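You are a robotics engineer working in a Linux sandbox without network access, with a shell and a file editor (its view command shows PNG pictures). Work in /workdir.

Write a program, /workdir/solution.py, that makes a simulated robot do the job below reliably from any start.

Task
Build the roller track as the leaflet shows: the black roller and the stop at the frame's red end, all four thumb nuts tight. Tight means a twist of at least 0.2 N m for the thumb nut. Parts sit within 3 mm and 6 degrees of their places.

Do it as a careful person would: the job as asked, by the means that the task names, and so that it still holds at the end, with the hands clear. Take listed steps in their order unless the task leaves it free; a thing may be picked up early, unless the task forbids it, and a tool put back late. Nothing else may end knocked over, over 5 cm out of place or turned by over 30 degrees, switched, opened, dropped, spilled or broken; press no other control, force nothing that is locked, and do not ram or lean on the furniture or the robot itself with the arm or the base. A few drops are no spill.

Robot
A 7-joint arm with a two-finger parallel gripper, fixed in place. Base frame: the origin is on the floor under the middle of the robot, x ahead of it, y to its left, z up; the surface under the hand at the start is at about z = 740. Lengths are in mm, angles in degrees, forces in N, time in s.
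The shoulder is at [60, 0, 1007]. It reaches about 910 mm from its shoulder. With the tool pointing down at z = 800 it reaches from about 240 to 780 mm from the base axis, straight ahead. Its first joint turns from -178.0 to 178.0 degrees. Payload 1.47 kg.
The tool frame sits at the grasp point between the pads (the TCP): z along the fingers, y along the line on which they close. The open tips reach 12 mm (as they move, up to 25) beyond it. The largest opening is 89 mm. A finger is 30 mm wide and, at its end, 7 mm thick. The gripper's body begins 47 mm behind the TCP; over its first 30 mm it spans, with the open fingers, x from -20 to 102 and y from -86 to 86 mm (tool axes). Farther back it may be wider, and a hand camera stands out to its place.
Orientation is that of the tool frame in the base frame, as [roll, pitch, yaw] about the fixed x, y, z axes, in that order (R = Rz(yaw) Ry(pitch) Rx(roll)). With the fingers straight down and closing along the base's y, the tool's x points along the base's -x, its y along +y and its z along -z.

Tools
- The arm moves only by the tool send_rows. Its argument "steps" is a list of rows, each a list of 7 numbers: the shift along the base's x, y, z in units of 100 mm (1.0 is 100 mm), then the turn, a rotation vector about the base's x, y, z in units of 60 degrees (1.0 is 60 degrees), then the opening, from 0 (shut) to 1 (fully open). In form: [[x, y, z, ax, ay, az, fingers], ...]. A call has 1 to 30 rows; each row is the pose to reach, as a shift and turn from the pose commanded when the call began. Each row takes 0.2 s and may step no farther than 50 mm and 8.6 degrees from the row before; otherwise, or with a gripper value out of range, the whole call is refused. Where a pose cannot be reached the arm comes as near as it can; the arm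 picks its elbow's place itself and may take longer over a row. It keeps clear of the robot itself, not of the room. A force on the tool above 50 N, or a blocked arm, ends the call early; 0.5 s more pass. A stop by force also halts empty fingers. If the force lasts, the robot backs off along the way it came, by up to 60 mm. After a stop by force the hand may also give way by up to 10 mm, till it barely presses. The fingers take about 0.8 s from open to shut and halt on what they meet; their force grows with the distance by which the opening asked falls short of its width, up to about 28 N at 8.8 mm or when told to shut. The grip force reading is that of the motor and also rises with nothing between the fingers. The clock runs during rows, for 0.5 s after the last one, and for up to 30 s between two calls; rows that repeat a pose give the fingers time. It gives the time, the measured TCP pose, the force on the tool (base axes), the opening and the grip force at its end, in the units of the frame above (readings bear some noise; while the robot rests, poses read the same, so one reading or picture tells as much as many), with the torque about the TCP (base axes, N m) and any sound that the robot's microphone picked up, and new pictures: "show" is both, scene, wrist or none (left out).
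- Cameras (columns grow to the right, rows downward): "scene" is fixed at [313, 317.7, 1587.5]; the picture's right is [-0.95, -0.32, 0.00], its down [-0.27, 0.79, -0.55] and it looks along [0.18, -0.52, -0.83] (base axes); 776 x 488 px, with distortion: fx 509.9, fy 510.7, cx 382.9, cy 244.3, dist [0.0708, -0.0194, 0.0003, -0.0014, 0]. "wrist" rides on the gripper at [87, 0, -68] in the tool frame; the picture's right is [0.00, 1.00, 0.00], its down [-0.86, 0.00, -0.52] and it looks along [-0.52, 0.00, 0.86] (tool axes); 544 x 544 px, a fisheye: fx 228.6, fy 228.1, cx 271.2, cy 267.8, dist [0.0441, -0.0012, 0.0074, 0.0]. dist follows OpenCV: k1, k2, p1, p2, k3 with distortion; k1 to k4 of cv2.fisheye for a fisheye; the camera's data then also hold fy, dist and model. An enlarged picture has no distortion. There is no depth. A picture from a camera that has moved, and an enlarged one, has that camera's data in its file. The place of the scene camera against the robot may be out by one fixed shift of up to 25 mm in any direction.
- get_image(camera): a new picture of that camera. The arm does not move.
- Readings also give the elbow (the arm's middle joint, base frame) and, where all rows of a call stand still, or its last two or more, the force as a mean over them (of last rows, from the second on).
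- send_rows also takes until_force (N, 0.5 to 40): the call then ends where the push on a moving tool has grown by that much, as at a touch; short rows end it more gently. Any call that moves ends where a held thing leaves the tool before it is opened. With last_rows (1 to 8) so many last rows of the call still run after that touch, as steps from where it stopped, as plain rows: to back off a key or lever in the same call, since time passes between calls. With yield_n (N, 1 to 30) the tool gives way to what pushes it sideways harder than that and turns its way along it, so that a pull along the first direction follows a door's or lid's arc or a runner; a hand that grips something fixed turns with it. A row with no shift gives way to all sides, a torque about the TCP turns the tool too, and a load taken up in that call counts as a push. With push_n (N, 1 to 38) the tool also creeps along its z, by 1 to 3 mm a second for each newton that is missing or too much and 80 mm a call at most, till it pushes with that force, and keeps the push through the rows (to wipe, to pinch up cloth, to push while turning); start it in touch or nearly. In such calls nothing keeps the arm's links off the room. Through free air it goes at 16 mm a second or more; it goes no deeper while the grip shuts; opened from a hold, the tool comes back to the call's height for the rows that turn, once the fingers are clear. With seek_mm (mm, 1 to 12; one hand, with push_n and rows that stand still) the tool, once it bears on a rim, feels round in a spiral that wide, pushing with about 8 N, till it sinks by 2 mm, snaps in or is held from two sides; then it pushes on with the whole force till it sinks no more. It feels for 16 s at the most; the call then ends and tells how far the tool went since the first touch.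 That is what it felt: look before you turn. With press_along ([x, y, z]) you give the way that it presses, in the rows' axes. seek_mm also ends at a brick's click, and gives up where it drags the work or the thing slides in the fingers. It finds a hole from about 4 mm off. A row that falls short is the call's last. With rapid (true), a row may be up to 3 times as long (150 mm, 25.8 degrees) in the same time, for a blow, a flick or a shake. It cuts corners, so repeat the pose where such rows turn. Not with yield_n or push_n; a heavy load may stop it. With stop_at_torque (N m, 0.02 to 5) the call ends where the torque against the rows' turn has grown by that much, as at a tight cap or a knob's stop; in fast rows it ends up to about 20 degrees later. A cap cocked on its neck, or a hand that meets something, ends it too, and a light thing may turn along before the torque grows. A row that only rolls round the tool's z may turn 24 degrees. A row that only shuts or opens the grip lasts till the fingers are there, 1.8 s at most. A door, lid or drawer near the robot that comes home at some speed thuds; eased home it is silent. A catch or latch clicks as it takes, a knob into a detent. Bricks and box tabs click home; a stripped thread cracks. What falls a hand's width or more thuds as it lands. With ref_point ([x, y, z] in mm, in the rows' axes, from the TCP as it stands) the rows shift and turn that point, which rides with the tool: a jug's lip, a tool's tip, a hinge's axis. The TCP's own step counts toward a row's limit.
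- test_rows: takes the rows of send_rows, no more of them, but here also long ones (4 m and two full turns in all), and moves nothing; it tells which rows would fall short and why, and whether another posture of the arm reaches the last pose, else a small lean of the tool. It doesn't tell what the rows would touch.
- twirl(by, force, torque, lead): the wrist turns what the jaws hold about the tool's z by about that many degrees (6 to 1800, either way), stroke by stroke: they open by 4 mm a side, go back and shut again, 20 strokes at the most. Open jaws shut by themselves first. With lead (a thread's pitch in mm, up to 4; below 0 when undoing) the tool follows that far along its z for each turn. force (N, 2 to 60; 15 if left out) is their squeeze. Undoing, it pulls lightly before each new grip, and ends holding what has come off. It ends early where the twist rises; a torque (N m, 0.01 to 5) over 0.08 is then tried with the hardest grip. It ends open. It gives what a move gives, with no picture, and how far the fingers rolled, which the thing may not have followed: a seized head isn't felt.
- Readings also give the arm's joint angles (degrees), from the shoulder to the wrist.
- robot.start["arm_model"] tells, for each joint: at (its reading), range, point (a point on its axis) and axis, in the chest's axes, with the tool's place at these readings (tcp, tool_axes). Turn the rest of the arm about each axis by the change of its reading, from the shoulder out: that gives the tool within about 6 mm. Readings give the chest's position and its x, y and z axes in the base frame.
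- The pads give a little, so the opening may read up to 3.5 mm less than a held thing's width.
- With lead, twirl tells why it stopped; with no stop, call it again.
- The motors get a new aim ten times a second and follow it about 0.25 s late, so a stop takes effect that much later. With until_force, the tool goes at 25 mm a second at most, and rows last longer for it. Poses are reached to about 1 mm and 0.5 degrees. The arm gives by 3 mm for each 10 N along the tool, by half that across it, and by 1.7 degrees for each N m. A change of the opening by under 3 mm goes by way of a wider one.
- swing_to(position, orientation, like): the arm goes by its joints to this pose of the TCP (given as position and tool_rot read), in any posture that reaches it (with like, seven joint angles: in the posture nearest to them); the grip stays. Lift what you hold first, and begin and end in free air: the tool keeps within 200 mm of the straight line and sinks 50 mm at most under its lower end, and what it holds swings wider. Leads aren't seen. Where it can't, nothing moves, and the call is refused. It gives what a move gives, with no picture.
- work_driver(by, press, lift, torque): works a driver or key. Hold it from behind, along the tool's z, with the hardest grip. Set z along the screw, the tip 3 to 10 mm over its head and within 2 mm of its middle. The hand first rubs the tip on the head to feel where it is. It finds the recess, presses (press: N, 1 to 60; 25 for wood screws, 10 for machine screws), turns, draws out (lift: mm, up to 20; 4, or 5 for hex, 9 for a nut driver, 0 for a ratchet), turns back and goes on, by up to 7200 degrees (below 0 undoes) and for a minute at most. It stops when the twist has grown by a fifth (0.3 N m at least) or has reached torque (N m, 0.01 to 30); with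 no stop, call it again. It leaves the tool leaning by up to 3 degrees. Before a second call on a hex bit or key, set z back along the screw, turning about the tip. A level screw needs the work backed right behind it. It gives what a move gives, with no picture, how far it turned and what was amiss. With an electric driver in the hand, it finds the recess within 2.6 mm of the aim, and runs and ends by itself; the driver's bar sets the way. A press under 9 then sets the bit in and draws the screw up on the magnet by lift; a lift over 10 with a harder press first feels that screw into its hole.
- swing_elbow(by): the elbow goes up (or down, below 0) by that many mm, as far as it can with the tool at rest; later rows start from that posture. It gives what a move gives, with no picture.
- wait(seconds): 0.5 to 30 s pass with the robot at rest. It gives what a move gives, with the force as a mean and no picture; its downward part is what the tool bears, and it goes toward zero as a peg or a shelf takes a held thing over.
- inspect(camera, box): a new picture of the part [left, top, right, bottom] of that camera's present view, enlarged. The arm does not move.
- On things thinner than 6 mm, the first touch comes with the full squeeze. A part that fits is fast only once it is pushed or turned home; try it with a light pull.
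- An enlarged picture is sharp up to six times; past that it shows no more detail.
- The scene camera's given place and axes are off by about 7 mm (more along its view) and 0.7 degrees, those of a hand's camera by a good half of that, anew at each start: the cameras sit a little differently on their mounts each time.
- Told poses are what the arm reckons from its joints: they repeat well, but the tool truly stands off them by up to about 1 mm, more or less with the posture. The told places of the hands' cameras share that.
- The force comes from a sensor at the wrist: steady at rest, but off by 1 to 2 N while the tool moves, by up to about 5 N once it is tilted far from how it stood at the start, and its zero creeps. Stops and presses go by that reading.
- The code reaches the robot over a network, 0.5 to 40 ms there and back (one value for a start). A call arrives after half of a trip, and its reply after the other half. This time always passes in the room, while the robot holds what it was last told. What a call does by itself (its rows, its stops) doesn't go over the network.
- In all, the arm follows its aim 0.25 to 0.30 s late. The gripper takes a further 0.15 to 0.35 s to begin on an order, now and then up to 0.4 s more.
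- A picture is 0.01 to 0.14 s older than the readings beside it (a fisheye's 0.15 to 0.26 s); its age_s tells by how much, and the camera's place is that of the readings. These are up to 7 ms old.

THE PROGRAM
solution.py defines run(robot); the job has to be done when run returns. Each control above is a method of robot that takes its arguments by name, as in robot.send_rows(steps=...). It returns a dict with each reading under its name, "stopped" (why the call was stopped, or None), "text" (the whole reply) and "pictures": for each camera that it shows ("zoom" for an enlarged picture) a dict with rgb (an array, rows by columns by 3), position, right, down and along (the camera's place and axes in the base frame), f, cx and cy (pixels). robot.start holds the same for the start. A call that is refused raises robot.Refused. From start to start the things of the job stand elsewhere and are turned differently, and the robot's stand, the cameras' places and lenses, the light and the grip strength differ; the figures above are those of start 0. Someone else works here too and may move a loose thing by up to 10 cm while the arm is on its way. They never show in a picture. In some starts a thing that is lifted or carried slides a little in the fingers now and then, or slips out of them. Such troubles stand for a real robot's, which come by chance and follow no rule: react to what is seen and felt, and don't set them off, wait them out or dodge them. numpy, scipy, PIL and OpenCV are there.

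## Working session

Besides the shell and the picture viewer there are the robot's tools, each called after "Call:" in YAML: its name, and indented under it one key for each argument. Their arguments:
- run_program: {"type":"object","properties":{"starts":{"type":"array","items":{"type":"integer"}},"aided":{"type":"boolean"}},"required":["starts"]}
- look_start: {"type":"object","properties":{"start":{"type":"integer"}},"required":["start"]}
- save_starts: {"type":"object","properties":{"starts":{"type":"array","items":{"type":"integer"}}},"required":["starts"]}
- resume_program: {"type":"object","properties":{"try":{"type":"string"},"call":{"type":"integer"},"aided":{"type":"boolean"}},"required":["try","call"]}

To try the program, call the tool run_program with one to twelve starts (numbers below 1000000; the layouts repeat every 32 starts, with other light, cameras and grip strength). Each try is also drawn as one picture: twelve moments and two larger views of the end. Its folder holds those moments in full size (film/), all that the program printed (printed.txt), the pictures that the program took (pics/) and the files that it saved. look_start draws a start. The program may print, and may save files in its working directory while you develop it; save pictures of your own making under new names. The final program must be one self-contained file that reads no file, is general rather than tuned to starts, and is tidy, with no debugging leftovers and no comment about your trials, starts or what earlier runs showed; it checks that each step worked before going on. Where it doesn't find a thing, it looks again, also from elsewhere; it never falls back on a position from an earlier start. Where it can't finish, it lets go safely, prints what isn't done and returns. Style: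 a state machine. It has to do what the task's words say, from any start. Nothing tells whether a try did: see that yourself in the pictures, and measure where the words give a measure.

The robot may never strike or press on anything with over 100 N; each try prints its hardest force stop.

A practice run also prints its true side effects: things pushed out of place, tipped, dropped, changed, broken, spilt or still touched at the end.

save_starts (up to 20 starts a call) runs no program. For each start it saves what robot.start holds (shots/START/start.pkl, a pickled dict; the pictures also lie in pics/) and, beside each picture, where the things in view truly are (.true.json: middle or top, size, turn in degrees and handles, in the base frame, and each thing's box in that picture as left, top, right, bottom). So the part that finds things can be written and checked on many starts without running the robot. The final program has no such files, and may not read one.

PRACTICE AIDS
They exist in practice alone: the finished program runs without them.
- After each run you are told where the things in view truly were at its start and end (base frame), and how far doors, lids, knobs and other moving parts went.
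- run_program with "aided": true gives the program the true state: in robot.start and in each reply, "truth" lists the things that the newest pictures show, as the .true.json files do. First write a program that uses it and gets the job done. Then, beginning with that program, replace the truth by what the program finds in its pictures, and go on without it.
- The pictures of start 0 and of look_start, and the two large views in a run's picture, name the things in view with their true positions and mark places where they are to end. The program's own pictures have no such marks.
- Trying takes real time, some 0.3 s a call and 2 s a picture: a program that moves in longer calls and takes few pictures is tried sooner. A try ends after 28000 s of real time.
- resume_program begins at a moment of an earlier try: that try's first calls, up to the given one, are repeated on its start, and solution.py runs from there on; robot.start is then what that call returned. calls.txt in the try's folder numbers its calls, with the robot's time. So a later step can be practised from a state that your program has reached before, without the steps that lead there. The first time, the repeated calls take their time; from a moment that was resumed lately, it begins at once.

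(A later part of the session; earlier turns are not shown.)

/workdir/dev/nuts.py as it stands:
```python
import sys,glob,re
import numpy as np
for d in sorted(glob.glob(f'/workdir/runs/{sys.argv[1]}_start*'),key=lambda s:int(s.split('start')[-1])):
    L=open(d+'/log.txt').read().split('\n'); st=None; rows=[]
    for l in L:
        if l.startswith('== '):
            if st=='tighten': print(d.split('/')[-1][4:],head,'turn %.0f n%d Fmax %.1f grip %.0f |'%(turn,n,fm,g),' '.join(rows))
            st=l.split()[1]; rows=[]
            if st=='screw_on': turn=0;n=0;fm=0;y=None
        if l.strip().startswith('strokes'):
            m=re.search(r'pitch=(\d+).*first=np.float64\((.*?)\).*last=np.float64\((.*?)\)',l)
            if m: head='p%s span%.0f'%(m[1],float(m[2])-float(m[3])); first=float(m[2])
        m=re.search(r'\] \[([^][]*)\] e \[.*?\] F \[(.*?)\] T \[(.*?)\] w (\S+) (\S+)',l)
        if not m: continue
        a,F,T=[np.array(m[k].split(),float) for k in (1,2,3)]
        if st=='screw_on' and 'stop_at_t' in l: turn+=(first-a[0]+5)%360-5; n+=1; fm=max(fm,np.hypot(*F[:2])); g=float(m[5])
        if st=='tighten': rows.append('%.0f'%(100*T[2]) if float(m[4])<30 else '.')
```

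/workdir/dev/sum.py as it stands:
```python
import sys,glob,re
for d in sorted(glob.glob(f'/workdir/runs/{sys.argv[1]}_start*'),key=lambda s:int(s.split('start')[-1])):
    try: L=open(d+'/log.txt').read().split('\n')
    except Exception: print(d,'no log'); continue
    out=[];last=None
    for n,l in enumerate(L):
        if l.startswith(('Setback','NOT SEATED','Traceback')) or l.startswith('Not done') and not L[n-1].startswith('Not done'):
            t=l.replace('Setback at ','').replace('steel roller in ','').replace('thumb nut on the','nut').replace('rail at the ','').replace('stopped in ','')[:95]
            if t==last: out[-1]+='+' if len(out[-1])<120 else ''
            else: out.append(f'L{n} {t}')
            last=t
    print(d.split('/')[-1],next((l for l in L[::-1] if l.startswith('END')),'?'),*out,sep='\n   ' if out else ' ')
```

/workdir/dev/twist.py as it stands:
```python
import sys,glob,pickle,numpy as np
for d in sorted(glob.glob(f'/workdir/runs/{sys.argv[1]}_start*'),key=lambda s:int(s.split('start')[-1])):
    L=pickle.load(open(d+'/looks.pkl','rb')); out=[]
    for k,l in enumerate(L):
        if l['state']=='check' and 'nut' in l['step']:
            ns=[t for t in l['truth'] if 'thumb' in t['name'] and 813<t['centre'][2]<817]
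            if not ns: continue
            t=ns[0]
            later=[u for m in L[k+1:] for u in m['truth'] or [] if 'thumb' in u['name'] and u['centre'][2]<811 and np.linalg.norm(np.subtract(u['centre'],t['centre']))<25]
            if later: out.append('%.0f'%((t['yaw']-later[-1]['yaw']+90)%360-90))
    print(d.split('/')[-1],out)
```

Call:
run_program:
  starts: [0,3,11,23,1,4,8,9,10,12,13,14]
  aided: true

```text
start 0: the program ran to its end; ended at 813 s after 424 calls; force stops 0; side effects: none; picture: runs/020_start0/film.png
truly, at the start (base frame, mm): track frame middle [464.0, -261.0, 773.0], turned -93.0 degrees; steel roller middle [351.0, 51.0, 763.0], turned -1.0 degrees; steel roller middle [404.0, 50.0, 763.0], turned -1.0 degrees; steel roller middle [510.0, 48.0, 763.0], turned -1.0 degrees; steel roller middle [563.0, 47.0, 763.0], turned -1.0 degrees; steel roller middle [616.0, 46.0, 763.0], turned -1.0 degrees; steel roller middle [669.0, 45.0, 763.0], turned -1.0 degrees; brake roller middle [457.0, 49.0, 763.0], turned -1.0 degrees; end stop middle [508.0, -692.0, 774.0], turned -105.0 degrees; guide rail middle [446.0, -519.0, 750.0], turned -4.0 degrees; guide rail middle [455.0, -586.0, 750.0], turned 0.0 degrees; thumb nut middle [299.0, -108.0, 755.0], turned 50.0 degrees; thumb nut middle [312.0, -289.0, 755.0], turned -1.0 degrees; thumb nut middle [288.0, -230.0, 755.0], turned 151.0 degrees; thumb nut middle [312.0, -420.0, 755.0], turned -88.0 degrees; roller track leaflet middle [787.0, -342.0, 873.0], turned -98.0 degrees
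truly, at the end (base frame, mm): track frame middle [464.0, -261.0, 773.0], turned -93.0 degrees; steel roller middle [473.0, -103.0, 781.0], turned -93.0 degrees; steel roller middle [470.0, -147.0, 781.0], turned -93.0 degrees; steel roller middle [468.0, -191.0, 781.0], turned -93.0 degrees; steel roller middle [466.0, -236.0, 781.0], turned -93.0 degrees; steel roller middle [463.0, -279.0, 781.0], turned -93.0 degrees; steel roller middle [461.0, -323.0, 781.0], turned -93.0 degrees; brake roller middle [459.0, -368.0, 781.0], turned -93.0 degrees; end stop middle [457.0, -411.0, 797.0], turned -93.0 degrees; guide rail middle [556.0, -263.0, 800.0], turned -93.0 degrees; guide rail middle [373.0, -252.0, 800.0], turned 87.0 degrees; thumb nut middle [554.0, -372.0, 809.0], turned 8.0 degrees; thumb nut middle [362.0, -362.0, 809.0], turned -64.0 degrees; thumb nut middle [566.0, -153.0, 809.0], turned 111.0 degrees; thumb nut middle [374.0, -143.0, 809.0], turned -6.0 degrees; roller rack middle [508.0, 48.0, 755.0], turned -1.0 degrees
done 14

start 3: the program ran to its end; ended at 865 s after 486 calls; force stops 0; side effects: none; picture: runs/020_start3/film.png
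truly, at the start (base frame, mm): track frame middle [384.0, 507.0, 773.0], turned -179.0 degrees; steel roller middle [23.0, 325.0, 763.0], turned 87.0 degrees; steel roller middle [26.0, 378.0, 763.0], turned 87.0 degrees; steel roller middle [31.0, 484.0, 763.0], turned 87.0 degrees; steel roller middle [34.0, 537.0, 763.0], turned 87.0 degrees; steel roller middle [36.0, 590.0, 763.0], turned 87.0 degrees; steel roller middle [39.0, 643.0, 763.0], turned 87.0 degrees; brake roller middle [28.0, 431.0, 763.0], turned 87.0 degrees; end stop middle [761.0, 528.0, 774.0], turned 7.0 degrees; guide rail middle [605.0, 428.0, 750.0], turned 88.0 degrees; guide rail middle [687.0, 487.0, 750.0], turned 90.0 degrees; thumb nut middle [314.0, 306.0, 755.0], turned -173.0 degrees; thumb nut middle [405.0, 329.0, 755.0], turned -36.0 degrees; thumb nut middle [506.0, 354.0, 755.0], turned -174.0 degrees; thumb nut middle [458.0, 338.0, 755.0], turned -91.0 degrees; roller rack middle [31.0, 483.0, 755.0], turned 87.0 degrees
truly, at the end (base frame, mm): track frame middle [384.0, 507.0, 773.0], turned -179.0 degrees; steel roller middle [541.0, 512.0, 781.0], turned 1.0 degrees; steel roller middle [497.0, 511.0, 781.0], turned 1.0 degrees; steel roller middle [453.0, 510.0, 781.0], turned 1.0 degrees; steel roller middle [409.0, 509.0, 781.0], turned 1.0 degrees; steel roller middle [365.0, 508.0, 781.0], turned -179.0 degrees; steel roller middle [321.0, 507.0, 781.0], turned 1.0 degrees; brake roller middle [277.0, 506.0, 781.0], turned 1.0 degrees; end stop middle [233.0, 505.0, 797.0], turned 1.0 degrees; guide rail middle [385.0, 600.0, 800.0], turned 1.0 degrees; guide rail middle [389.0, 416.0, 800.0], turned -179.0 degrees; thumb nut middle [495.0, 605.0, 809.0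], turned -50.0 degrees; thumb nut middle [499.0, 414.0, 809.0], turned 147.0 degrees; thumb nut middle [279.0, 409.0, 809.0], turned -102.0 degrees; stop holder middle [772.0, 530.0, 753.0], turned 7.0 degrees; roller track leaflet middle [419.0, 779.0, 873.0], turned 6.0 degrees
done 14

start 11: the program ran to its end; ended at 865 s after 493 calls; force stops 0; side effects: none; picture: runs/020_start11/film.png
truly, at the start (base frame, mm): track frame middle [342.0, 546.0, 773.0], turned -1.0 degrees; steel roller middle [25.0, 314.0, 763.0], turned 84.0 degrees; steel roller middle [30.0, 366.0, 763.0], turned 84.0 degrees; steel roller middle [41.0, 472.0, 763.0], turned 84.0 degrees; steel roller middle [47.0, 525.0, 763.0], turned 84.0 degrees; steel roller middle [53.0, 577.0, 763.0], turned 84.0 degrees; steel roller middle [58.0, 630.0, 763.0], turned 84.0 degrees; brake roller middle [36.0, 419.0, 763.0], turned 84.0 degrees; end stop middle [694.0, 500.0, 774.0], turned 0.0 degrees; guide rail middle [754.0, 449.0, 750.0], turned 91.0 degrees; guide rail middle [615.0, 464.0, 750.0], turned 88.0 degrees; thumb nut middle [178.0, 310.0, 755.0], turned -19.0 degrees; thumb nut middle [341.0, 350.0, 755.0], turned -70.0 degrees; thumb nut middle [216.0, 379.0, 755.0], turned -108.0 degrees; thumb nut middle [390.0, 278.0, 755.0], turned -45.0 degrees; roller rack middle [41.0, 471.0, 755.0], turned 84.0 degrees
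truly, at the end (base frame, mm): track frame middle [341.0, 546.0, 773.0], turned -1.0 degrees; steel roller middle [184.0, 550.0, 781.0], turned -1.0 degrees; steel roller middle [228.0, 549.0, 781.0], turned -1.0 degrees; steel roller middle [273.0, 549.0, 781.0], turned -1.0 degrees; steel roller middle [316.0, 548.0, 781.0], turned -1.0 degrees; steel roller middle [360.0, 547.0, 781.0], turned -1.0 degrees; steel roller middle [405.0, 546.0, 781.0], turned -1.0 degrees; brake roller middle [449.0, 545.0, 781.0], turned -1.0 degrees; end stop middle [493.0, 544.0, 797.0], turned -1.0 degrees; guide rail middle [338.0, 454.0, 800.0], turned 179.0 degrees; guide rail middle [341.0, 639.0, 800.0], turned -1.0 degrees; thumb nut middle [450.0, 640.0, 809.0], turned -53.0 degrees; thumb nut middle [447.0, 448.0, 809.0], turned -103.0 degrees; thumb nut middle [230.0, 644.0, 809.0], turned -128.0 degrees; thumb nut middle [227.0, 452.0, 809.0], turned -37.0 degrees; roller rack middle [41.0, 470.0, 755.0], turned 84.0 degrees
done 14

start 23: the program ran to its end; ended at 998 s after 573 calls; force stops 0; side effects: none; picture: runs/020_start23/film.png
truly, at the start (base frame, mm): track frame middle [702.0, 205.0, 773.0], turned -47.0 degrees; steel roller middle [242.0, 326.0, 763.0], turned 28.0 degrees; steel roller middle [289.0, 351.0, 763.0], turned 28.0 degrees; steel roller middle [382.0, 400.0, 763.0], turned 28.0 degrees; steel roller middle [429.0, 425.0, 763.0], turned 28.0 degrees; steel roller middle [476.0, 450.0, 763.0], turned 28.0 degrees; steel roller middle [523.0, 474.0, 763.0], turned 28.0 degrees; brake roller middle [335.0, 376.0, 763.0], turned 28.0 degrees; end stop middle [877.0, -153.0, 774.0], turned -32.0 degrees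; guide rail middle [824.0, 17.0, 750.0], turned 46.0 degrees; guide rail middle [842.0, -57.0, 750.0], turned 45.0 degrees; thumb nut middle [440.0, 205.0, 755.0], turned -19.0 degrees; thumb nut middle [519.0, 132.0, 755.0], turned -18.0 degrees; thumb nut middle [647.0, 46.0, 755.0], turned 158.0 degrees; thumb nut middle [586.0, 95.0, 755.0], turned -176.0 degrees; roller rack middle [382.0, 400.0, 755.0], turned 28.0 degrees
truly, at the end (base frame, mm): track frame middle [703.0, 205.0, 773.0], turned -47.0 degrees; steel roller middle [627.0, 290.0, 781.0], turned -47.0 degrees; steel roller middle [656.0, 257.0, 781.0], turned -47.0 degrees; steel roller middle [597.0, 322.0, 781.0], turned -47.0 degrees; steel roller middle [686.0, 224.0, 781.0], turned -47.0 degrees; steel roller middle [716.0, 193.0, 781.0], turned -47.0 degrees; steel roller middle [746.0, 160.0, 781.0], turned -47.0 degrees; brake roller middle [776.0, 127.0, 781.0], turned -47.0 degrees; end stop middle [806.0, 95.0, 797.0], turned -47.0 degrees; guide rail middle [769.0, 270.0, 800.0], turned -47.0 degrees; guide rail middle [633.0, 145.0, 800.0], turned 133.0 degrees; thumb nut middle [846.0, 192.0, 809.0], turned -66.0 degrees; thumb nut middle [696.0, 354.0, 809.0], turned -36.0 degrees; thumb nut middle [555.0, 223.0, 809.0], turned -105.0 degrees; thumb nut middle [705.0, 62.0, 809.0], turned 157.0 degrees; roller rack middle [382.0, 400.0, 755.0], turned 28.0 degrees
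done 14

start 1: the program ran to its end; ended at 855 s after 477 calls; force stops 0; side effects: none; picture: runs/020_start1/film.png
truly, at the start (base frame, mm): track frame middle [494.0, -252.0, 773.0], turned -92.0 degrees; steel roller middle [284.0, 38.0, 763.0], turned 7.0 degrees; steel roller middle [337.0, 45.0, 763.0], turned 7.0 degrees; steel roller middle [442.0, 57.0, 763.0], turned 7.0 degrees; steel roller middle [495.0, 63.0, 763.0], turned 7.0 degrees; steel roller middle [547.0, 69.0, 763.0], turned 7.0 degrees; steel roller middle [600.0, 76.0, 763.0], turned 7.0 degrees; brake roller middle [390.0, 51.0, 763.0], turned 7.0 degrees; end stop middle [550.0, -670.0, 774.0], turned -109.0 degrees; guide rail middle [383.0, -507.0, 750.0], turned -4.0 degrees; guide rail middle [385.0, -580.0, 750.0], turned 2.0 degrees; thumb nut middle [296.0, -173.0, 755.0], turned 20.0 degrees; thumb nut middle [242.0, -109.0, 755.0], turned -50.0 degrees; thumb nut middle [260.0, -341.0, 755.0], turned 112.0 degrees; thumb nut middle [249.0, -422.0, 755.0], turned -59.0 degrees; roller track leaflet middle [744.0, -284.0, 873.0], turned -95.0 degrees
truly, at the end (base frame, mm): track frame middle [494.0, -252.0, 773.0], turned -92.0 degrees; steel roller middle [499.0, -95.0, 781.0], turned -92.0 degrees; steel roller middle [497.0, -139.0, 781.0], turned -92.0 degrees; steel roller middle [496.0, -183.0, 781.0], turned -92.0 degrees; steel roller middle [495.0, -227.0, 781.0], turned -92.0 degrees; steel roller middle [494.0, -271.0, 781.0], turned -92.0 degrees; steel roller middle [492.0, -315.0, 781.0], turned -92.0 degrees; brake roller middle [492.0, -359.0, 781.0], turned -91.0 degrees; end stop middle [491.0, -403.0, 797.0], turned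 -91.0 degrees; guide rail middle [586.0, -252.0, 800.0], turned -92.0 degrees; guide rail middle [403.0, -247.0, 800.0], turned 89.0 degrees; thumb nut middle [593.0, -142.0, 809.0], turned 7.0 degrees; thumb nut middle [587.0, -362.0, 809.0], turned -81.0 degrees; thumb nut middle [395.0, -356.0, 809.0], turned 95.0 degrees; thumb nut middle [401.0, -136.0, 809.0], turned -19.0 degrees; roller rack middle [443.0, 57.0, 755.0], turned 7.0 degrees
done 14

start 4: the program ran to its end; ended at 822 s after 443 calls; force stops 0; side effects: none; picture: runs/020_start4/film.png
truly, at the start (base frame, mm): track frame middle [542.0, -302.0, 773.0], turned -91.0 degrees; steel roller middle [363.0, 20.0, 763.0], turned -5.0 degrees; steel roller middle [416.0, 15.0, 763.0], turned -5.0 degrees; steel roller middle [521.0, 5.0, 763.0], turned -5.0 degrees; steel roller middle [574.0, 0.0, 763.0], turned -5.0 degrees; steel roller middle [627.0, -5.0, 763.0], turned -5.0 degrees; steel roller middle [680.0, -10.0, 763.0], turned -5.0 degrees; brake roller middle [469.0, 10.0, 763.0], turned -5.0 degrees; end stop middle [482.0, -729.0, 774.0], turned -62.0 degrees; guide rail middle [456.0, -565.0, 750.0], turned 3.0 degrees; guide rail middle [455.0, -635.0, 750.0], turned 1.0 degrees; thumb nut middle [352.0, -200.0, 755.0], turned 146.0 degrees; thumb nut middle [312.0, -280.0, 755.0], turned -20.0 degrees; thumb nut middle [382.0, -336.0, 755.0], turned 102.0 degrees; thumb nut middle [366.0, -454.0, 755.0], turned 63.0 degrees
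truly, at the end (base frame, mm): track frame middle [542.0, -303.0, 773.0], turned -91.0 degrees; steel roller middle [546.0, -145.0, 781.0], turned -91.0 degrees; steel roller middle [545.0, -189.0, 781.0], turned -91.0 degrees; steel roller middle [544.0, -233.0, 781.0], turned -91.0 degrees; steel roller middle [543.0, -277.0, 781.0], turned -91.0 degrees; steel roller middle [543.0, -321.0, 781.0], turned -91.0 degrees; steel roller middle [542.0, -365.0, 781.0], turned -91.0 degrees; brake roller middle [540.0, -410.0, 781.0], turned -91.0 degrees; end stop middle [540.0, -454.0, 797.0], turned -91.0 degrees; guide rail middle [634.0, -302.0, 800.0], turned -91.0 degrees; guide rail middle [450.0, -299.0, 800.0], turned 89.0 degrees; thumb nut middle [636.0, -411.0, 809.0], turned 122.0 degrees; thumb nut middle [640.0, -191.0, 809.0], turned -19.0 degrees; thumb nut middle [444.0, -408.0, 809.0], turned 72.0 degrees; thumb nut middle [448.0, -188.0, 809.0], turned 57.0 degrees; roller rack middle [520.0, 5.0, 755.0], turned -5.0 degrees
done 14

start 8: the program ran to its end; ended at 779 s after 432 calls; force stops 0; side effects: none; picture: runs/020_start8/film.png
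truly, at the start (base frame, mm): track frame middle [493.0, -280.0, 773.0], turned -87.0 degrees; steel roller middle [393.0, 58.0, 763.0], turned -4.0 degrees; steel roller middle [446.0, 54.0, 763.0], turned -4.0 degrees; steel roller middle [552.0, 47.0, 763.0], turned -4.0 degrees; steel roller middle [605.0, 43.0, 763.0], turned -4.0 degrees; steel roller middle [658.0, 39.0, 763.0], turned -4.0 degrees; steel roller middle [711.0, 35.0, 763.0], turned -4.0 degrees; brake roller middle [499.0, 51.0, 763.0], turned -4.0 degrees; end stop middle [526.0, -673.0, 774.0], turned -98.0 degrees; guide rail middle [455.0, -501.0, 750.0], turned 2.0 degrees; guide rail middle [440.0, -574.0, 750.0], turned -3.0 degrees; thumb nut middle [276.0, -148.0, 755.0], turned -26.0 degrees; thumb nut middle [311.0, -232.0, 755.0], turned -168.0 degrees; thumb nut middle [273.0, -383.0, 755.0], turned 162.0 degrees; thumb nut middle [334.0, -350.0, 755.0], turned -157.0 degrees; roller track leaflet middle [773.0, -337.0, 873.0], turned -81.0 degrees
truly, at the end (base frame, mm): track frame middle [493.0, -280.0, 773.0], turned -87.0 degrees; steel roller middle [488.0, -167.0, 781.0], turned -87.0 degrees; steel roller middle [490.0, -211.0, 781.0], turned -87.0 degrees; steel roller middle [485.0, -123.0, 781.0], turned -87.0 degrees; steel roller middle [493.0, -255.0, 781.0], turned -87.0 degrees; steel roller middle [495.0, -299.0, 781.0], turned -87.0 degrees; steel roller middle [498.0, -343.0, 781.0], turned -87.0 degrees; brake roller middle [501.0, -387.0, 781.0], turned -86.0 degrees; end stop middle [503.0, -431.0, 797.0], turned -87.0 degrees; guide rail middle [586.0, -272.0, 800.0], turned -87.0 degrees; guide rail middle [402.0, -282.0, 800.0], turned 93.0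 degrees; thumb nut middle [595.0, -381.0, 809.0], turned -60.0 degrees; thumb nut middle [583.0, -162.0, 809.0], turned -167.0 degrees; thumb nut middle [404.0, -393.0, 809.0], turned 153.0 degrees; thumb nut middle [391.0, -173.0, 809.0], turned -148.0 degrees; roller rack middle [551.0, 47.0, 755.0], turned -4.0 degrees
done 14

start 9: the program ran to its end; ended at 791 s after 415 calls; force stops 0; side effects: none; picture: runs/020_start9/film.png
truly, at the start (base frame, mm): track frame middle [573.0, 263.0, 773.0], turned -46.0 degrees; steel roller middle [244.0, 391.0, 763.0], turned 50.0 degrees; steel roller middle [278.0, 432.0, 763.0], turned 50.0 degrees; steel roller middle [346.0, 514.0, 763.0], turned 50.0 degrees; steel roller middle [380.0, 555.0, 763.0], turned 50.0 degrees; steel roller middle [413.0, 596.0, 763.0], turned 50.0 degrees; steel roller middle [447.0, 637.0, 763.0], turned 50.0 degrees; brake roller middle [312.0, 473.0, 763.0], turned 50.0 degrees; end stop middle [892.0, 1.0, 774.0], turned -53.0 degrees; guide rail middle [710.0, 49.0, 750.0], turned 43.0 degrees; guide rail middle [772.0, 13.0, 750.0], turned 45.0 degrees; thumb nut middle [321.0, 223.0, 755.0], turned -5.0 degrees; thumb nut middle [558.0, 59.0, 755.0], turned 150.0 degrees; thumb nut middle [444.0, 93.0, 755.0], turned 159.0 degrees; thumb nut middle [529.0, 1.0, 755.0], turned -34.0 degrees; roller rack middle [345.0, 513.0, 755.0], turned 50.0 degrees
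truly, at the end (base frame, mm): track frame middle [572.0, 263.0, 773.0], turned -46.0 degrees; steel roller middle [679.0, 155.0, 781.0], turned -46.0 degrees; steel roller middle [648.0, 186.0, 781.0], turned -46.0 degrees; steel roller middle [618.0, 218.0, 781.0], turned -46.0 degrees; steel roller middle [587.0, 249.0, 781.0], turned -46.0 degrees; steel roller middle [556.0, 281.0, 781.0], turned -46.0 degrees; steel roller middle [526.0, 313.0, 781.0], turned -46.0 degrees; brake roller middle [495.0, 345.0, 781.0], turned -46.0 degrees; end stop middle [464.0, 377.0, 797.0], turned -46.0 degrees; guide rail middle [637.0, 329.0, 800.0], turned -46.0 degrees; guide rail middle [505.0, 201.0, 800.0], turned 134.0 degrees; thumb nut middle [563.0, 411.0, 809.0], turned -27.0 degrees; thumb nut middle [578.0, 119.0, 809.0], turned 115.0 degrees; thumb nut middle [716.0, 252.0, 809.0], turned 132.0 degrees; thumb nut middle [425.0, 277.0, 809.0], turned -16.0 degrees; stop holder middle [892.0, 1.0, 753.0], turned -53.0 degrees
done 14

start 10: the program ran to its end; ended at 1546 s after 440 calls; force stops 0; side effects: none; picture: runs/020_start10/film.png
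truly, at the start (base frame, mm): track frame middle [429.0, -363.0, 773.0], turned 94.0 degrees; steel roller middle [267.0, -61.0, 763.0], turned -2.0 degrees; steel roller middle [320.0, -63.0, 763.0], turned -2.0 degrees; steel roller middle [426.0, -67.0, 763.0], turned -2.0 degrees; steel roller middle [479.0, -68.0, 763.0], turned -2.0 degrees; steel roller middle [532.0, -70.0, 763.0], turned -2.0 degrees; steel roller middle [585.0, -72.0, 763.0], turned -2.0 degrees; brake roller middle [373.0, -65.0, 763.0], turned -2.0 degrees; end stop middle [386.0, -782.0, 774.0], turned -65.0 degrees; guide rail middle [426.0, -621.0, 750.0], turned -3.0 degrees; guide rail middle [405.0, -686.0, 750.0], turned 0.0 degrees; thumb nut middle [270.0, -333.0, 755.0], turned -81.0 degrees; thumb nut middle [270.0, -238.0, 755.0], turned -29.0 degrees; thumb nut middle [250.0, -400.0, 755.0], turned -161.0 degrees; thumb nut middle [234.0, -482.0, 755.0], turned -32.0 degrees; roller rack middle [425.0, -66.0, 755.0], turned -2.0 degrees
truly, at the end (base frame, mm): track frame middle [429.0, -363.0, 773.0], turned 94.0 degrees; steel roller middle [440.0, -521.0, 781.0], turned -86.0 degrees; steel roller middle [438.0, -477.0, 781.0], turned -86.0 degrees; steel roller middle [434.0, -433.0, 781.0], turned -86.0 degrees; steel roller middle [431.0, -389.0, 781.0], turned -86.0 degrees; steel roller middle [429.0, -344.0, 781.0], turned -86.0 degrees; steel roller middle [426.0, -301.0, 781.0], turned -86.0 degrees; brake roller middle [423.0, -257.0, 781.0], turned -86.0 degrees; end stop middle [386.0, -782.0, 774.0], turned -65.0 degrees; guide rail middle [426.0, -621.0, 750.0], turned -3.0 degrees; guide rail middle [405.0, -686.0, 750.0], turned 0.0 degrees;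 thumb nut middle [270.0, -333.0, 755.0], turned -81.0 degrees; thumb nut middle [270.0, -238.0, 755.0], turned -29.0 degrees; thumb nut middle [250.0, -400.0, 755.0], turned -161.0 degrees; thumb nut middle [234.0, -482.0, 755.0], turned -32.0 degrees
done 7

start 12: the program ran to its end; ended at 794 s after 461 calls; force stops 0; side effects: none; picture: runs/020_start12/film.png
truly, at the start (base frame, mm): track frame middle [499.0, -185.0, 773.0], turned -89.0 degrees; steel roller middle [324.0, 191.0, 763.0], turned -6.0 degrees; steel roller middle [377.0, 185.0, 763.0], turned -6.0 degrees; steel roller middle [482.0, 173.0, 763.0], turned -6.0 degrees; steel roller middle [535.0, 168.0, 763.0], turned -6.0 degrees; steel roller middle [587.0, 162.0, 763.0], turned -6.0 degrees; steel roller middle [640.0, 156.0, 763.0], turned -6.0 degrees; brake roller middle [429.0, 179.0, 763.0], turned -6.0 degrees; end stop middle [637.0, -563.0, 774.0], turned -85.0 degrees; guide rail middle [458.0, -421.0, 750.0], turned -2.0 degrees; guide rail middle [452.0, -492.0, 750.0], turned 0.0 degrees; thumb nut middle [307.0, -64.0, 755.0], turned -60.0 degrees; thumb nut middle [306.0, -121.0, 755.0], turned 68.0 degrees; thumb nut middle [343.0, -225.0, 755.0], turned 123.0 degrees; thumb nut middle [258.0, -346.0, 755.0], turned 98.0 degrees
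truly, at the end (base frame, mm): track frame middle [499.0, -185.0, 773.0], turned -89.0 degrees; steel roller middle [497.0, -72.0, 781.0], turned -89.0 degrees; steel roller middle [498.0, -117.0, 781.0], turned -89.0 degrees; steel roller middle [498.0, -29.0, 781.0], turned -89.0 degrees; steel roller middle [499.0, -161.0, 781.0], turned -89.0 degrees; steel roller middle [499.0, -204.0, 781.0], turned -89.0 degrees; steel roller middle [500.0, -248.0, 781.0], turned -89.0 degrees; brake roller middle [501.0, -293.0, 781.0], turned -89.0 degrees; end stop middle [501.0, -337.0, 797.0], turned -89.0 degrees; guide rail middle [591.0, -182.0, 800.0], turned -89.0 degrees; guide rail middle [408.0, -184.0, 800.0], turned 91.0 degrees; thumb nut middle [593.0, -71.0, 809.0], turned 44.0 degrees; thumb nut middle [404.0, -294.0, 809.0], turned 85.0 degrees; thumb nut middle [336.0, 4.0, 751.0], turned 61.0 degrees; roller rack middle [481.0, 173.0, 755.0], turned -6.0 degrees; roller track leaflet middle [787.0, -81.0, 873.0], turned -88.0 degrees
done 13

start 13: the program ran to its end; ended at 815 s after 437 calls; force stops 0; side effects: none; picture: runs/020_start13/film.png
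truly, at the start (base frame, mm): track frame middle [332.0, 508.0, 773.0], turned 2.0 degrees; steel roller middle [16.0, 271.0, 763.0], turned 91.0 degrees; steel roller middle [15.0, 324.0, 763.0], turned 91.0 degrees; steel roller middle [13.0, 430.0, 763.0], turned 91.0 degrees; steel roller middle [12.0, 483.0, 763.0], turned 91.0 degrees; steel roller middle [11.0, 536.0, 763.0], turned 91.0 degrees; steel roller middle [10.0, 589.0, 763.0], turned 91.0 degrees; brake roller middle [14.0, 377.0, 763.0], turned 91.0 degrees; end stop middle [724.0, 498.0, 774.0], turned 14.0 degrees; guide rail middle [568.0, 477.0, 750.0], turned 94.0 degrees; guide rail middle [636.0, 456.0, 750.0], turned 90.0 degrees; thumb nut middle [147.0, 315.0, 755.0], turned -40.0 degrees; thumb nut middle [290.0, 346.0, 755.0], turned 106.0 degrees; thumb nut middle [425.0, 349.0, 755.0], turned -38.0 degrees; thumb nut middle [381.0, 291.0, 755.0], turned 122.0 degrees
truly, at the end (base frame, mm): track frame middle [332.0, 508.0, 773.0], turned 2.0 degrees; steel roller middle [175.0, 503.0, 781.0], turned 2.0 degrees; steel roller middle [219.0, 504.0, 781.0], turned 2.0 degrees; steel roller middle [263.0, 506.0, 781.0], turned 2.0 degrees; steel roller middle [307.0, 508.0, 781.0], turned 2.0 degrees; steel roller middle [351.0, 509.0, 781.0], turned 2.0 degrees; steel roller middle [395.0, 511.0, 781.0], turned 2.0 degrees; brake roller middle [439.0, 513.0, 781.0], turned 2.0 degrees; end stop middle [483.0, 515.0, 797.0], turned 2.0 degrees; guide rail middle [325.0, 600.0, 800.0], turned 2.0 degrees; guide rail middle [333.0, 416.0, 800.0], turned -178.0 degrees; thumb nut middle [435.0, 608.0, 809.0], turned -84.0 degrees; thumb nut middle [215.0, 599.0, 809.0], turned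 93.0 degrees; thumb nut middle [223.0, 407.0, 809.0], turned 34.0 degrees; thumb nut middle [443.0, 416.0, 809.0], turned 93.0 degrees; roller rack middle [13.0, 429.0, 755.0], turned 91.0 degrees
done 14

start 14: the program ran to its end; ended at 947 s after 501 calls; force stops 0; side effects: none; picture: runs/020_start14/film.png
truly, at the start (base frame, mm): track frame middle [473.0, -267.0, 773.0], turned -93.0 degrees; steel roller middle [322.0, 59.0, 763.0], turned -4.0 degrees; steel roller middle [375.0, 56.0, 763.0], turned -4.0 degrees; steel roller middle [481.0, 49.0, 763.0], turned -4.0 degrees; steel roller middle [534.0, 45.0, 763.0], turned -4.0 degrees; steel roller middle [587.0, 41.0, 763.0], turned -4.0 degrees; steel roller middle [640.0, 38.0, 763.0], turned -4.0 degrees; brake roller middle [428.0, 52.0, 763.0], turned -4.0 degrees; end stop middle [546.0, -689.0, 774.0], turned -105.0 degrees; guide rail middle [470.0, -513.0, 750.0], turned -1.0 degrees; guide rail middle [433.0, -589.0, 750.0], turned 1.0 degrees; thumb nut middle [306.0, -153.0, 755.0], turned 100.0 degrees; thumb nut middle [312.0, -254.0, 755.0], turned 169.0 degrees; thumb nut middle [260.0, -263.0, 755.0], turned -90.0 degrees; thumb nut middle [295.0, -439.0, 755.0], turned 39.0 degrees; roller rack middle [480.0, 49.0, 755.0], turned -4.0 degrees
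truly, at the end (base frame, mm): track frame middle [473.0, -267.0, 773.0], turned -93.0 degrees; steel roller middle [481.0, -109.0, 781.0], turned -93.0 degrees; steel roller middle [479.0, -153.0, 781.0], turned -93.0 degrees; steel roller middle [477.0, -197.0, 781.0], turned -93.0 degrees; steel roller middle [475.0, -241.0, 781.0], turned -93.0 degrees; steel roller middle [472.0, -285.0, 781.0], turned -93.0 degrees; steel roller middle [471.0, -330.0, 781.0], turned -93.0 degrees; brake roller middle [469.0, -374.0, 781.0], turned -93.0 degrees; end stop middle [466.0, -418.0, 797.0], turned -93.0 degrees; guide rail middle [565.0, -269.0, 800.0], turned -93.0 degrees; guide rail middle [382.0, -260.0, 800.0], turned 87.0 degrees; thumb nut middle [564.0, -378.0, 809.0], turned 70.0 degrees; thumb nut middle [382.0, -149.0, 809.0], turned 167.0 degrees; thumb nut middle [574.0, -158.0, 809.0], turned -87.0 degrees; thumb nut middle [372.0, -369.0, 809.0], turned 25.0 degrees; roller rack middle [480.0, 49.0, 755.0], turned -4.0 degrees
done 14
```

```bash
cd /workdir; python3 dev/sum.py 020; python3 dev/nuts.py 020; python3 dev/twist.py 020
```

```text
020_start0 END 812.8
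020_start1
   END 855.3
   L555 nut near plain end: the frame is not to be seen.+++++
   L659 nut near plain end: the arm fell short.+
020_start3
   END 865.0
   L46 slot 1: the arm fell short.
   L80 slot 2: the arm fell short.
   L158 slot 5: row 2: the held thing left the tool; the commanded pose is now the measured one.
   L564 nut near red end: the arm fell short.+
020_start4
   END 821.7
   L589 nut near plain end: the hand can't bring the part to its seat as it holds it.
020_start8 END 779.0
020_start9 END 790.9
020_start10
   END 1546.3
   L73 slot 2: the arm fell short.
   L236 stop in slot 8: no part is in sight that the hand can take.
   L290 stop in slot 8: no such part was found within reach.+++++++++++
   L888 Not done: stop in slot 8.
020_start11
   END 864.5
   L181 slot 6: the arm fell short.
   L518 nut near red end: the fingers didn't close on the part.
020_start12
   END 793.9
   L565 nut near plain end: the part is not to be seen in the fingers.
   L580 nut near plain end: the arm fell short.+
   L631 nut near plain end: the part is not to be seen in the fingers.
   L646 nut near plain end: the arm fell short.
   L659 nut near plain end: the hand can't bring the part to its seat as it holds it.
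   L698 nut near plain end: the arm fell short.+++
   L776 Not done: nut near plain end.
020_start13
   END 814.9
   L243 stop in slot 8: the arm fell short.
020_start14
   END 946.5
   L252 far rail: row 7: the held thing left the tool; the commanded pose is now the measured one.
   L568 nut near plain end: no part is in sight that the hand can take.
   L598 nut near plain end: the arm fell short.
   L611 nut near plain end: the hand can't bring the part to its seat as it holds it.+
   L659 nut near plain end: the arm fell short.
   L672 nut near plain end: the hand can't bring the part to its seat as it holds it.++
   L719 nut near plain end: the part is not to be seen in the fingers.
   L739 nut near plain end: the nut doesn't go onto its stud.
020_start23
   END 998.4
   L46 slot 1: the arm fell short.
   L141 slot 4: the arm fell short.
   L175 slot 5: the arm fell short.
   L217 slot 6: the arm fell short.
   L255 black roller in slot 7: the arm fell short.
   L289 stop in slot 8: the arm fell short.
   L712 nut near plain end: the arm fell short.+++
   L790 nut near plain end: the hand can't bring the part to its seat as it holds it.
start0 p0 span240 turn 2169 n10 Fmax 5.6 grip 28 | 0 10 20 26 37 39 27 19 24 . . .
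start0 p0 span240 turn 2178 n10 Fmax 5.0 grip 28 | -1 25 22 13 29 41 36 29 16 . . .
start0 p0 span240 turn 2163 n9 Fmax 1.7 grip 28 | 1 13 22 35 39 35 26 17 33 . . .
start0 p0 span240 turn 2175 n10 Fmax 2.3 grip 28 | -3 21 24 25 43 33 24 13 35 . . .
start1 p0 span240 turn 2170 n10 Fmax 3.3 grip 26 | -1 14 16 18 34 38 26 16 16 . . .
start1 p0 span240 turn 2178 n10 Fmax 2.4 grip 26 | 1 19 11 35 33 27 19 22 38 . . .
start1 p0 span240 turn 2163 n10 Fmax 5.3 grip 26 | -1 18 26 35 37 25 18 18 34 . . .
start1 p0 span240 turn 2183 n10 Fmax 5.9 grip 26 | 4 25 31 28 16 17 36 28 23 . . .
start3 p0 span240 turn 2171 n10 Fmax 1.4 grip 28 | 0 -3 22 33 27 21 13 18 27 . . .
start3 p20 span130 turn 2205 n17 Fmax 4.2 grip 28 | 0 30 26 16 4 32 27 15 4 . . .
start3 p0 span240 turn 2173 n10 Fmax 3.2 grip 27 | 1 6 17 25 28 27 20 13 22 . . .
start3 p0 span240 turn 2177 n10 Fmax 4.4 grip 28 | 2 21 14 22 35 32 24 14 12 . . .
start4 p0 span240 turn 2182 n10 Fmax 5.0 grip 28 | 3 22 17 9 27 31 33 20 13 . . .
start4 p0 span240 turn 2175 n10 Fmax 4.7 grip 28 | 4 19 27 21 20 8 35 29 23 . . .
start4 p0 span240 turn 2169 n10 Fmax 3.0 grip 28 | 4 18 24 21 15 29 32 32 25 . . 4 15 18 36 26 19 19 37 27 . . .
start4 p0 span240 turn 2171 n10 Fmax 3.9 grip 28 | 6 10 28 35 31 26 17 24 33 . . .
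start8 p0 span240 turn 2173 n10 Fmax 3.6 grip 28 | -3 9 11 12 21 28 30 22 14 . . .
start8 p0 span240 turn 2178 n10 Fmax 3.2 grip 28 | 1 14 20 24 11 16 30 30 20 . . .
start8 p0 span240 turn 2169 n10 Fmax 3.4 grip 28 | 1 17 24 24 30 20 13 20 32 . . .
start8 p0 span240 turn 2175 n10 Fmax 5.9 grip 28 | 0 14 23 19 12 12 27 25 14 . . 6 9 19 31 21 11 19 31 18 . . .
start9 p0 span240 turn 2161 n9 Fmax 3.5 grip 25 | 0 17 26 31 25 19 9 25 24 . . .
start9 p0 span240 turn 2174 n10 Fmax 2.9 grip 25 | 1 4 19 28 27 20 15 9 32 . . .
start9 p0 span240 turn 2182 n10 Fmax 4.4 grip 25 | 1 20 20 13 14 33 30 20 9 . . .
start9 p0 span240 turn 2178 n10 Fmax 2.6 grip 24 | 3 21 12 13 25 33 24 16 4 . . .
start11 p15 span110 turn 2177 n20 Fmax 5.4 grip 21 | -1 18 16 5 22 26 18 14 -2 . . .
start11 p0 span240 turn 2186 n10 Fmax 4.6 grip 22 | 2 30 23 17 11 28 24 21 14 . . .
start11 p0 span240 turn 2169 n10 Fmax 2.5 grip 21 | 1 7 26 25 18 12 13 24 6 . . 2 11 12 27 20 9 12 31 19 . . .
start11 p0 span240 turn 2179 n10 Fmax 4.8 grip 22 | 4 17 10 11 24 25 18 10 13 . . 3 27 17 10 7 21 19 12 6 . . .
start12 p0 span240 turn 2173 n10 Fmax 4.4 grip 28 | 1 20 17 28 34 42 37 28 12 . . .
start12 p0 span240 turn 2180 n10 Fmax 4.1 grip 28 | 5 26 14 42 45 35 23 26 40 . . .
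start12 p0 span240 turn 2175 n10 Fmax 5.3 grip 28 | 3 25 24 18 30 35 39 31 27 . . .
start13 p10 span170 turn 2171 n13 Fmax 5.7 grip 27 | 2 13 17 23 34 44 29 25 14 . . .
start13 p0 span240 turn 2172 n10 Fmax 3.1 grip 28 | 4 10 23 33 40 30 24 15 35 . . .
start13 p0 span240 turn 2169 n10 Fmax 1.4 grip 28 | 0 16 25 27 41 36 27 19 18 . . .
start13 p0 span240 turn 2188 n10 Fmax 2.1 grip 28 | -1 22 33 38 32 19 10 32 33 . . .
start14 p0 span240 turn 2168 n10 Fmax 3.0 grip 24 | 0 17 21 26 37 23 14 18 26 . . .
start14 p0 span240 turn 2169 n10 Fmax 4.4 grip 24 | 4 19 20 32 33 26 20 8 37 . . .
start14 p0 span240 turn 2169 n10 Fmax 4.2 grip 24 | 1 9 21 30 31 32 23 16 19 . . .
start14 p0 span240 turn 2190 n10 Fmax 4.2 grip 24 | 0 8 15 25 34 35 27 19 9 . . .
start23 p40 span90 turn 2170 n25 Fmax 6.9 grip 28 | 0 23 31 37 29 18 9 24 33 . . .
start23 p10 span130 turn 2181 n17 Fmax 3.1 grip 28 | -1 8 19 26 38 24 15 5 38 . . .
start23 p0 span240 turn 2168 n10 Fmax 4.0 grip 28 | 2 15 25 16 13 26 36 32 23 . . .
start23 p0 span240 turn 2167 n10 Fmax 4.0 grip 28 | -2 15 25 29 34 27 14 10 34 . . .
020_start0 ['33', '35', '34']
020_start1 ['31', '33', '30']
020_start3 ['30', '34', '30']
020_start4 ['28', '30', '27']
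020_start8 ['28', '30', '29']
020_start9 ['26', '28', '26']
020_start10 []
020_start11 ['23', '27', '26']
020_start12 ['33', '36', '33']
020_start13 ['32', '34', '33']
020_start14 ['31', '32', '31']
020_start23 ['32', '30', '29']
```

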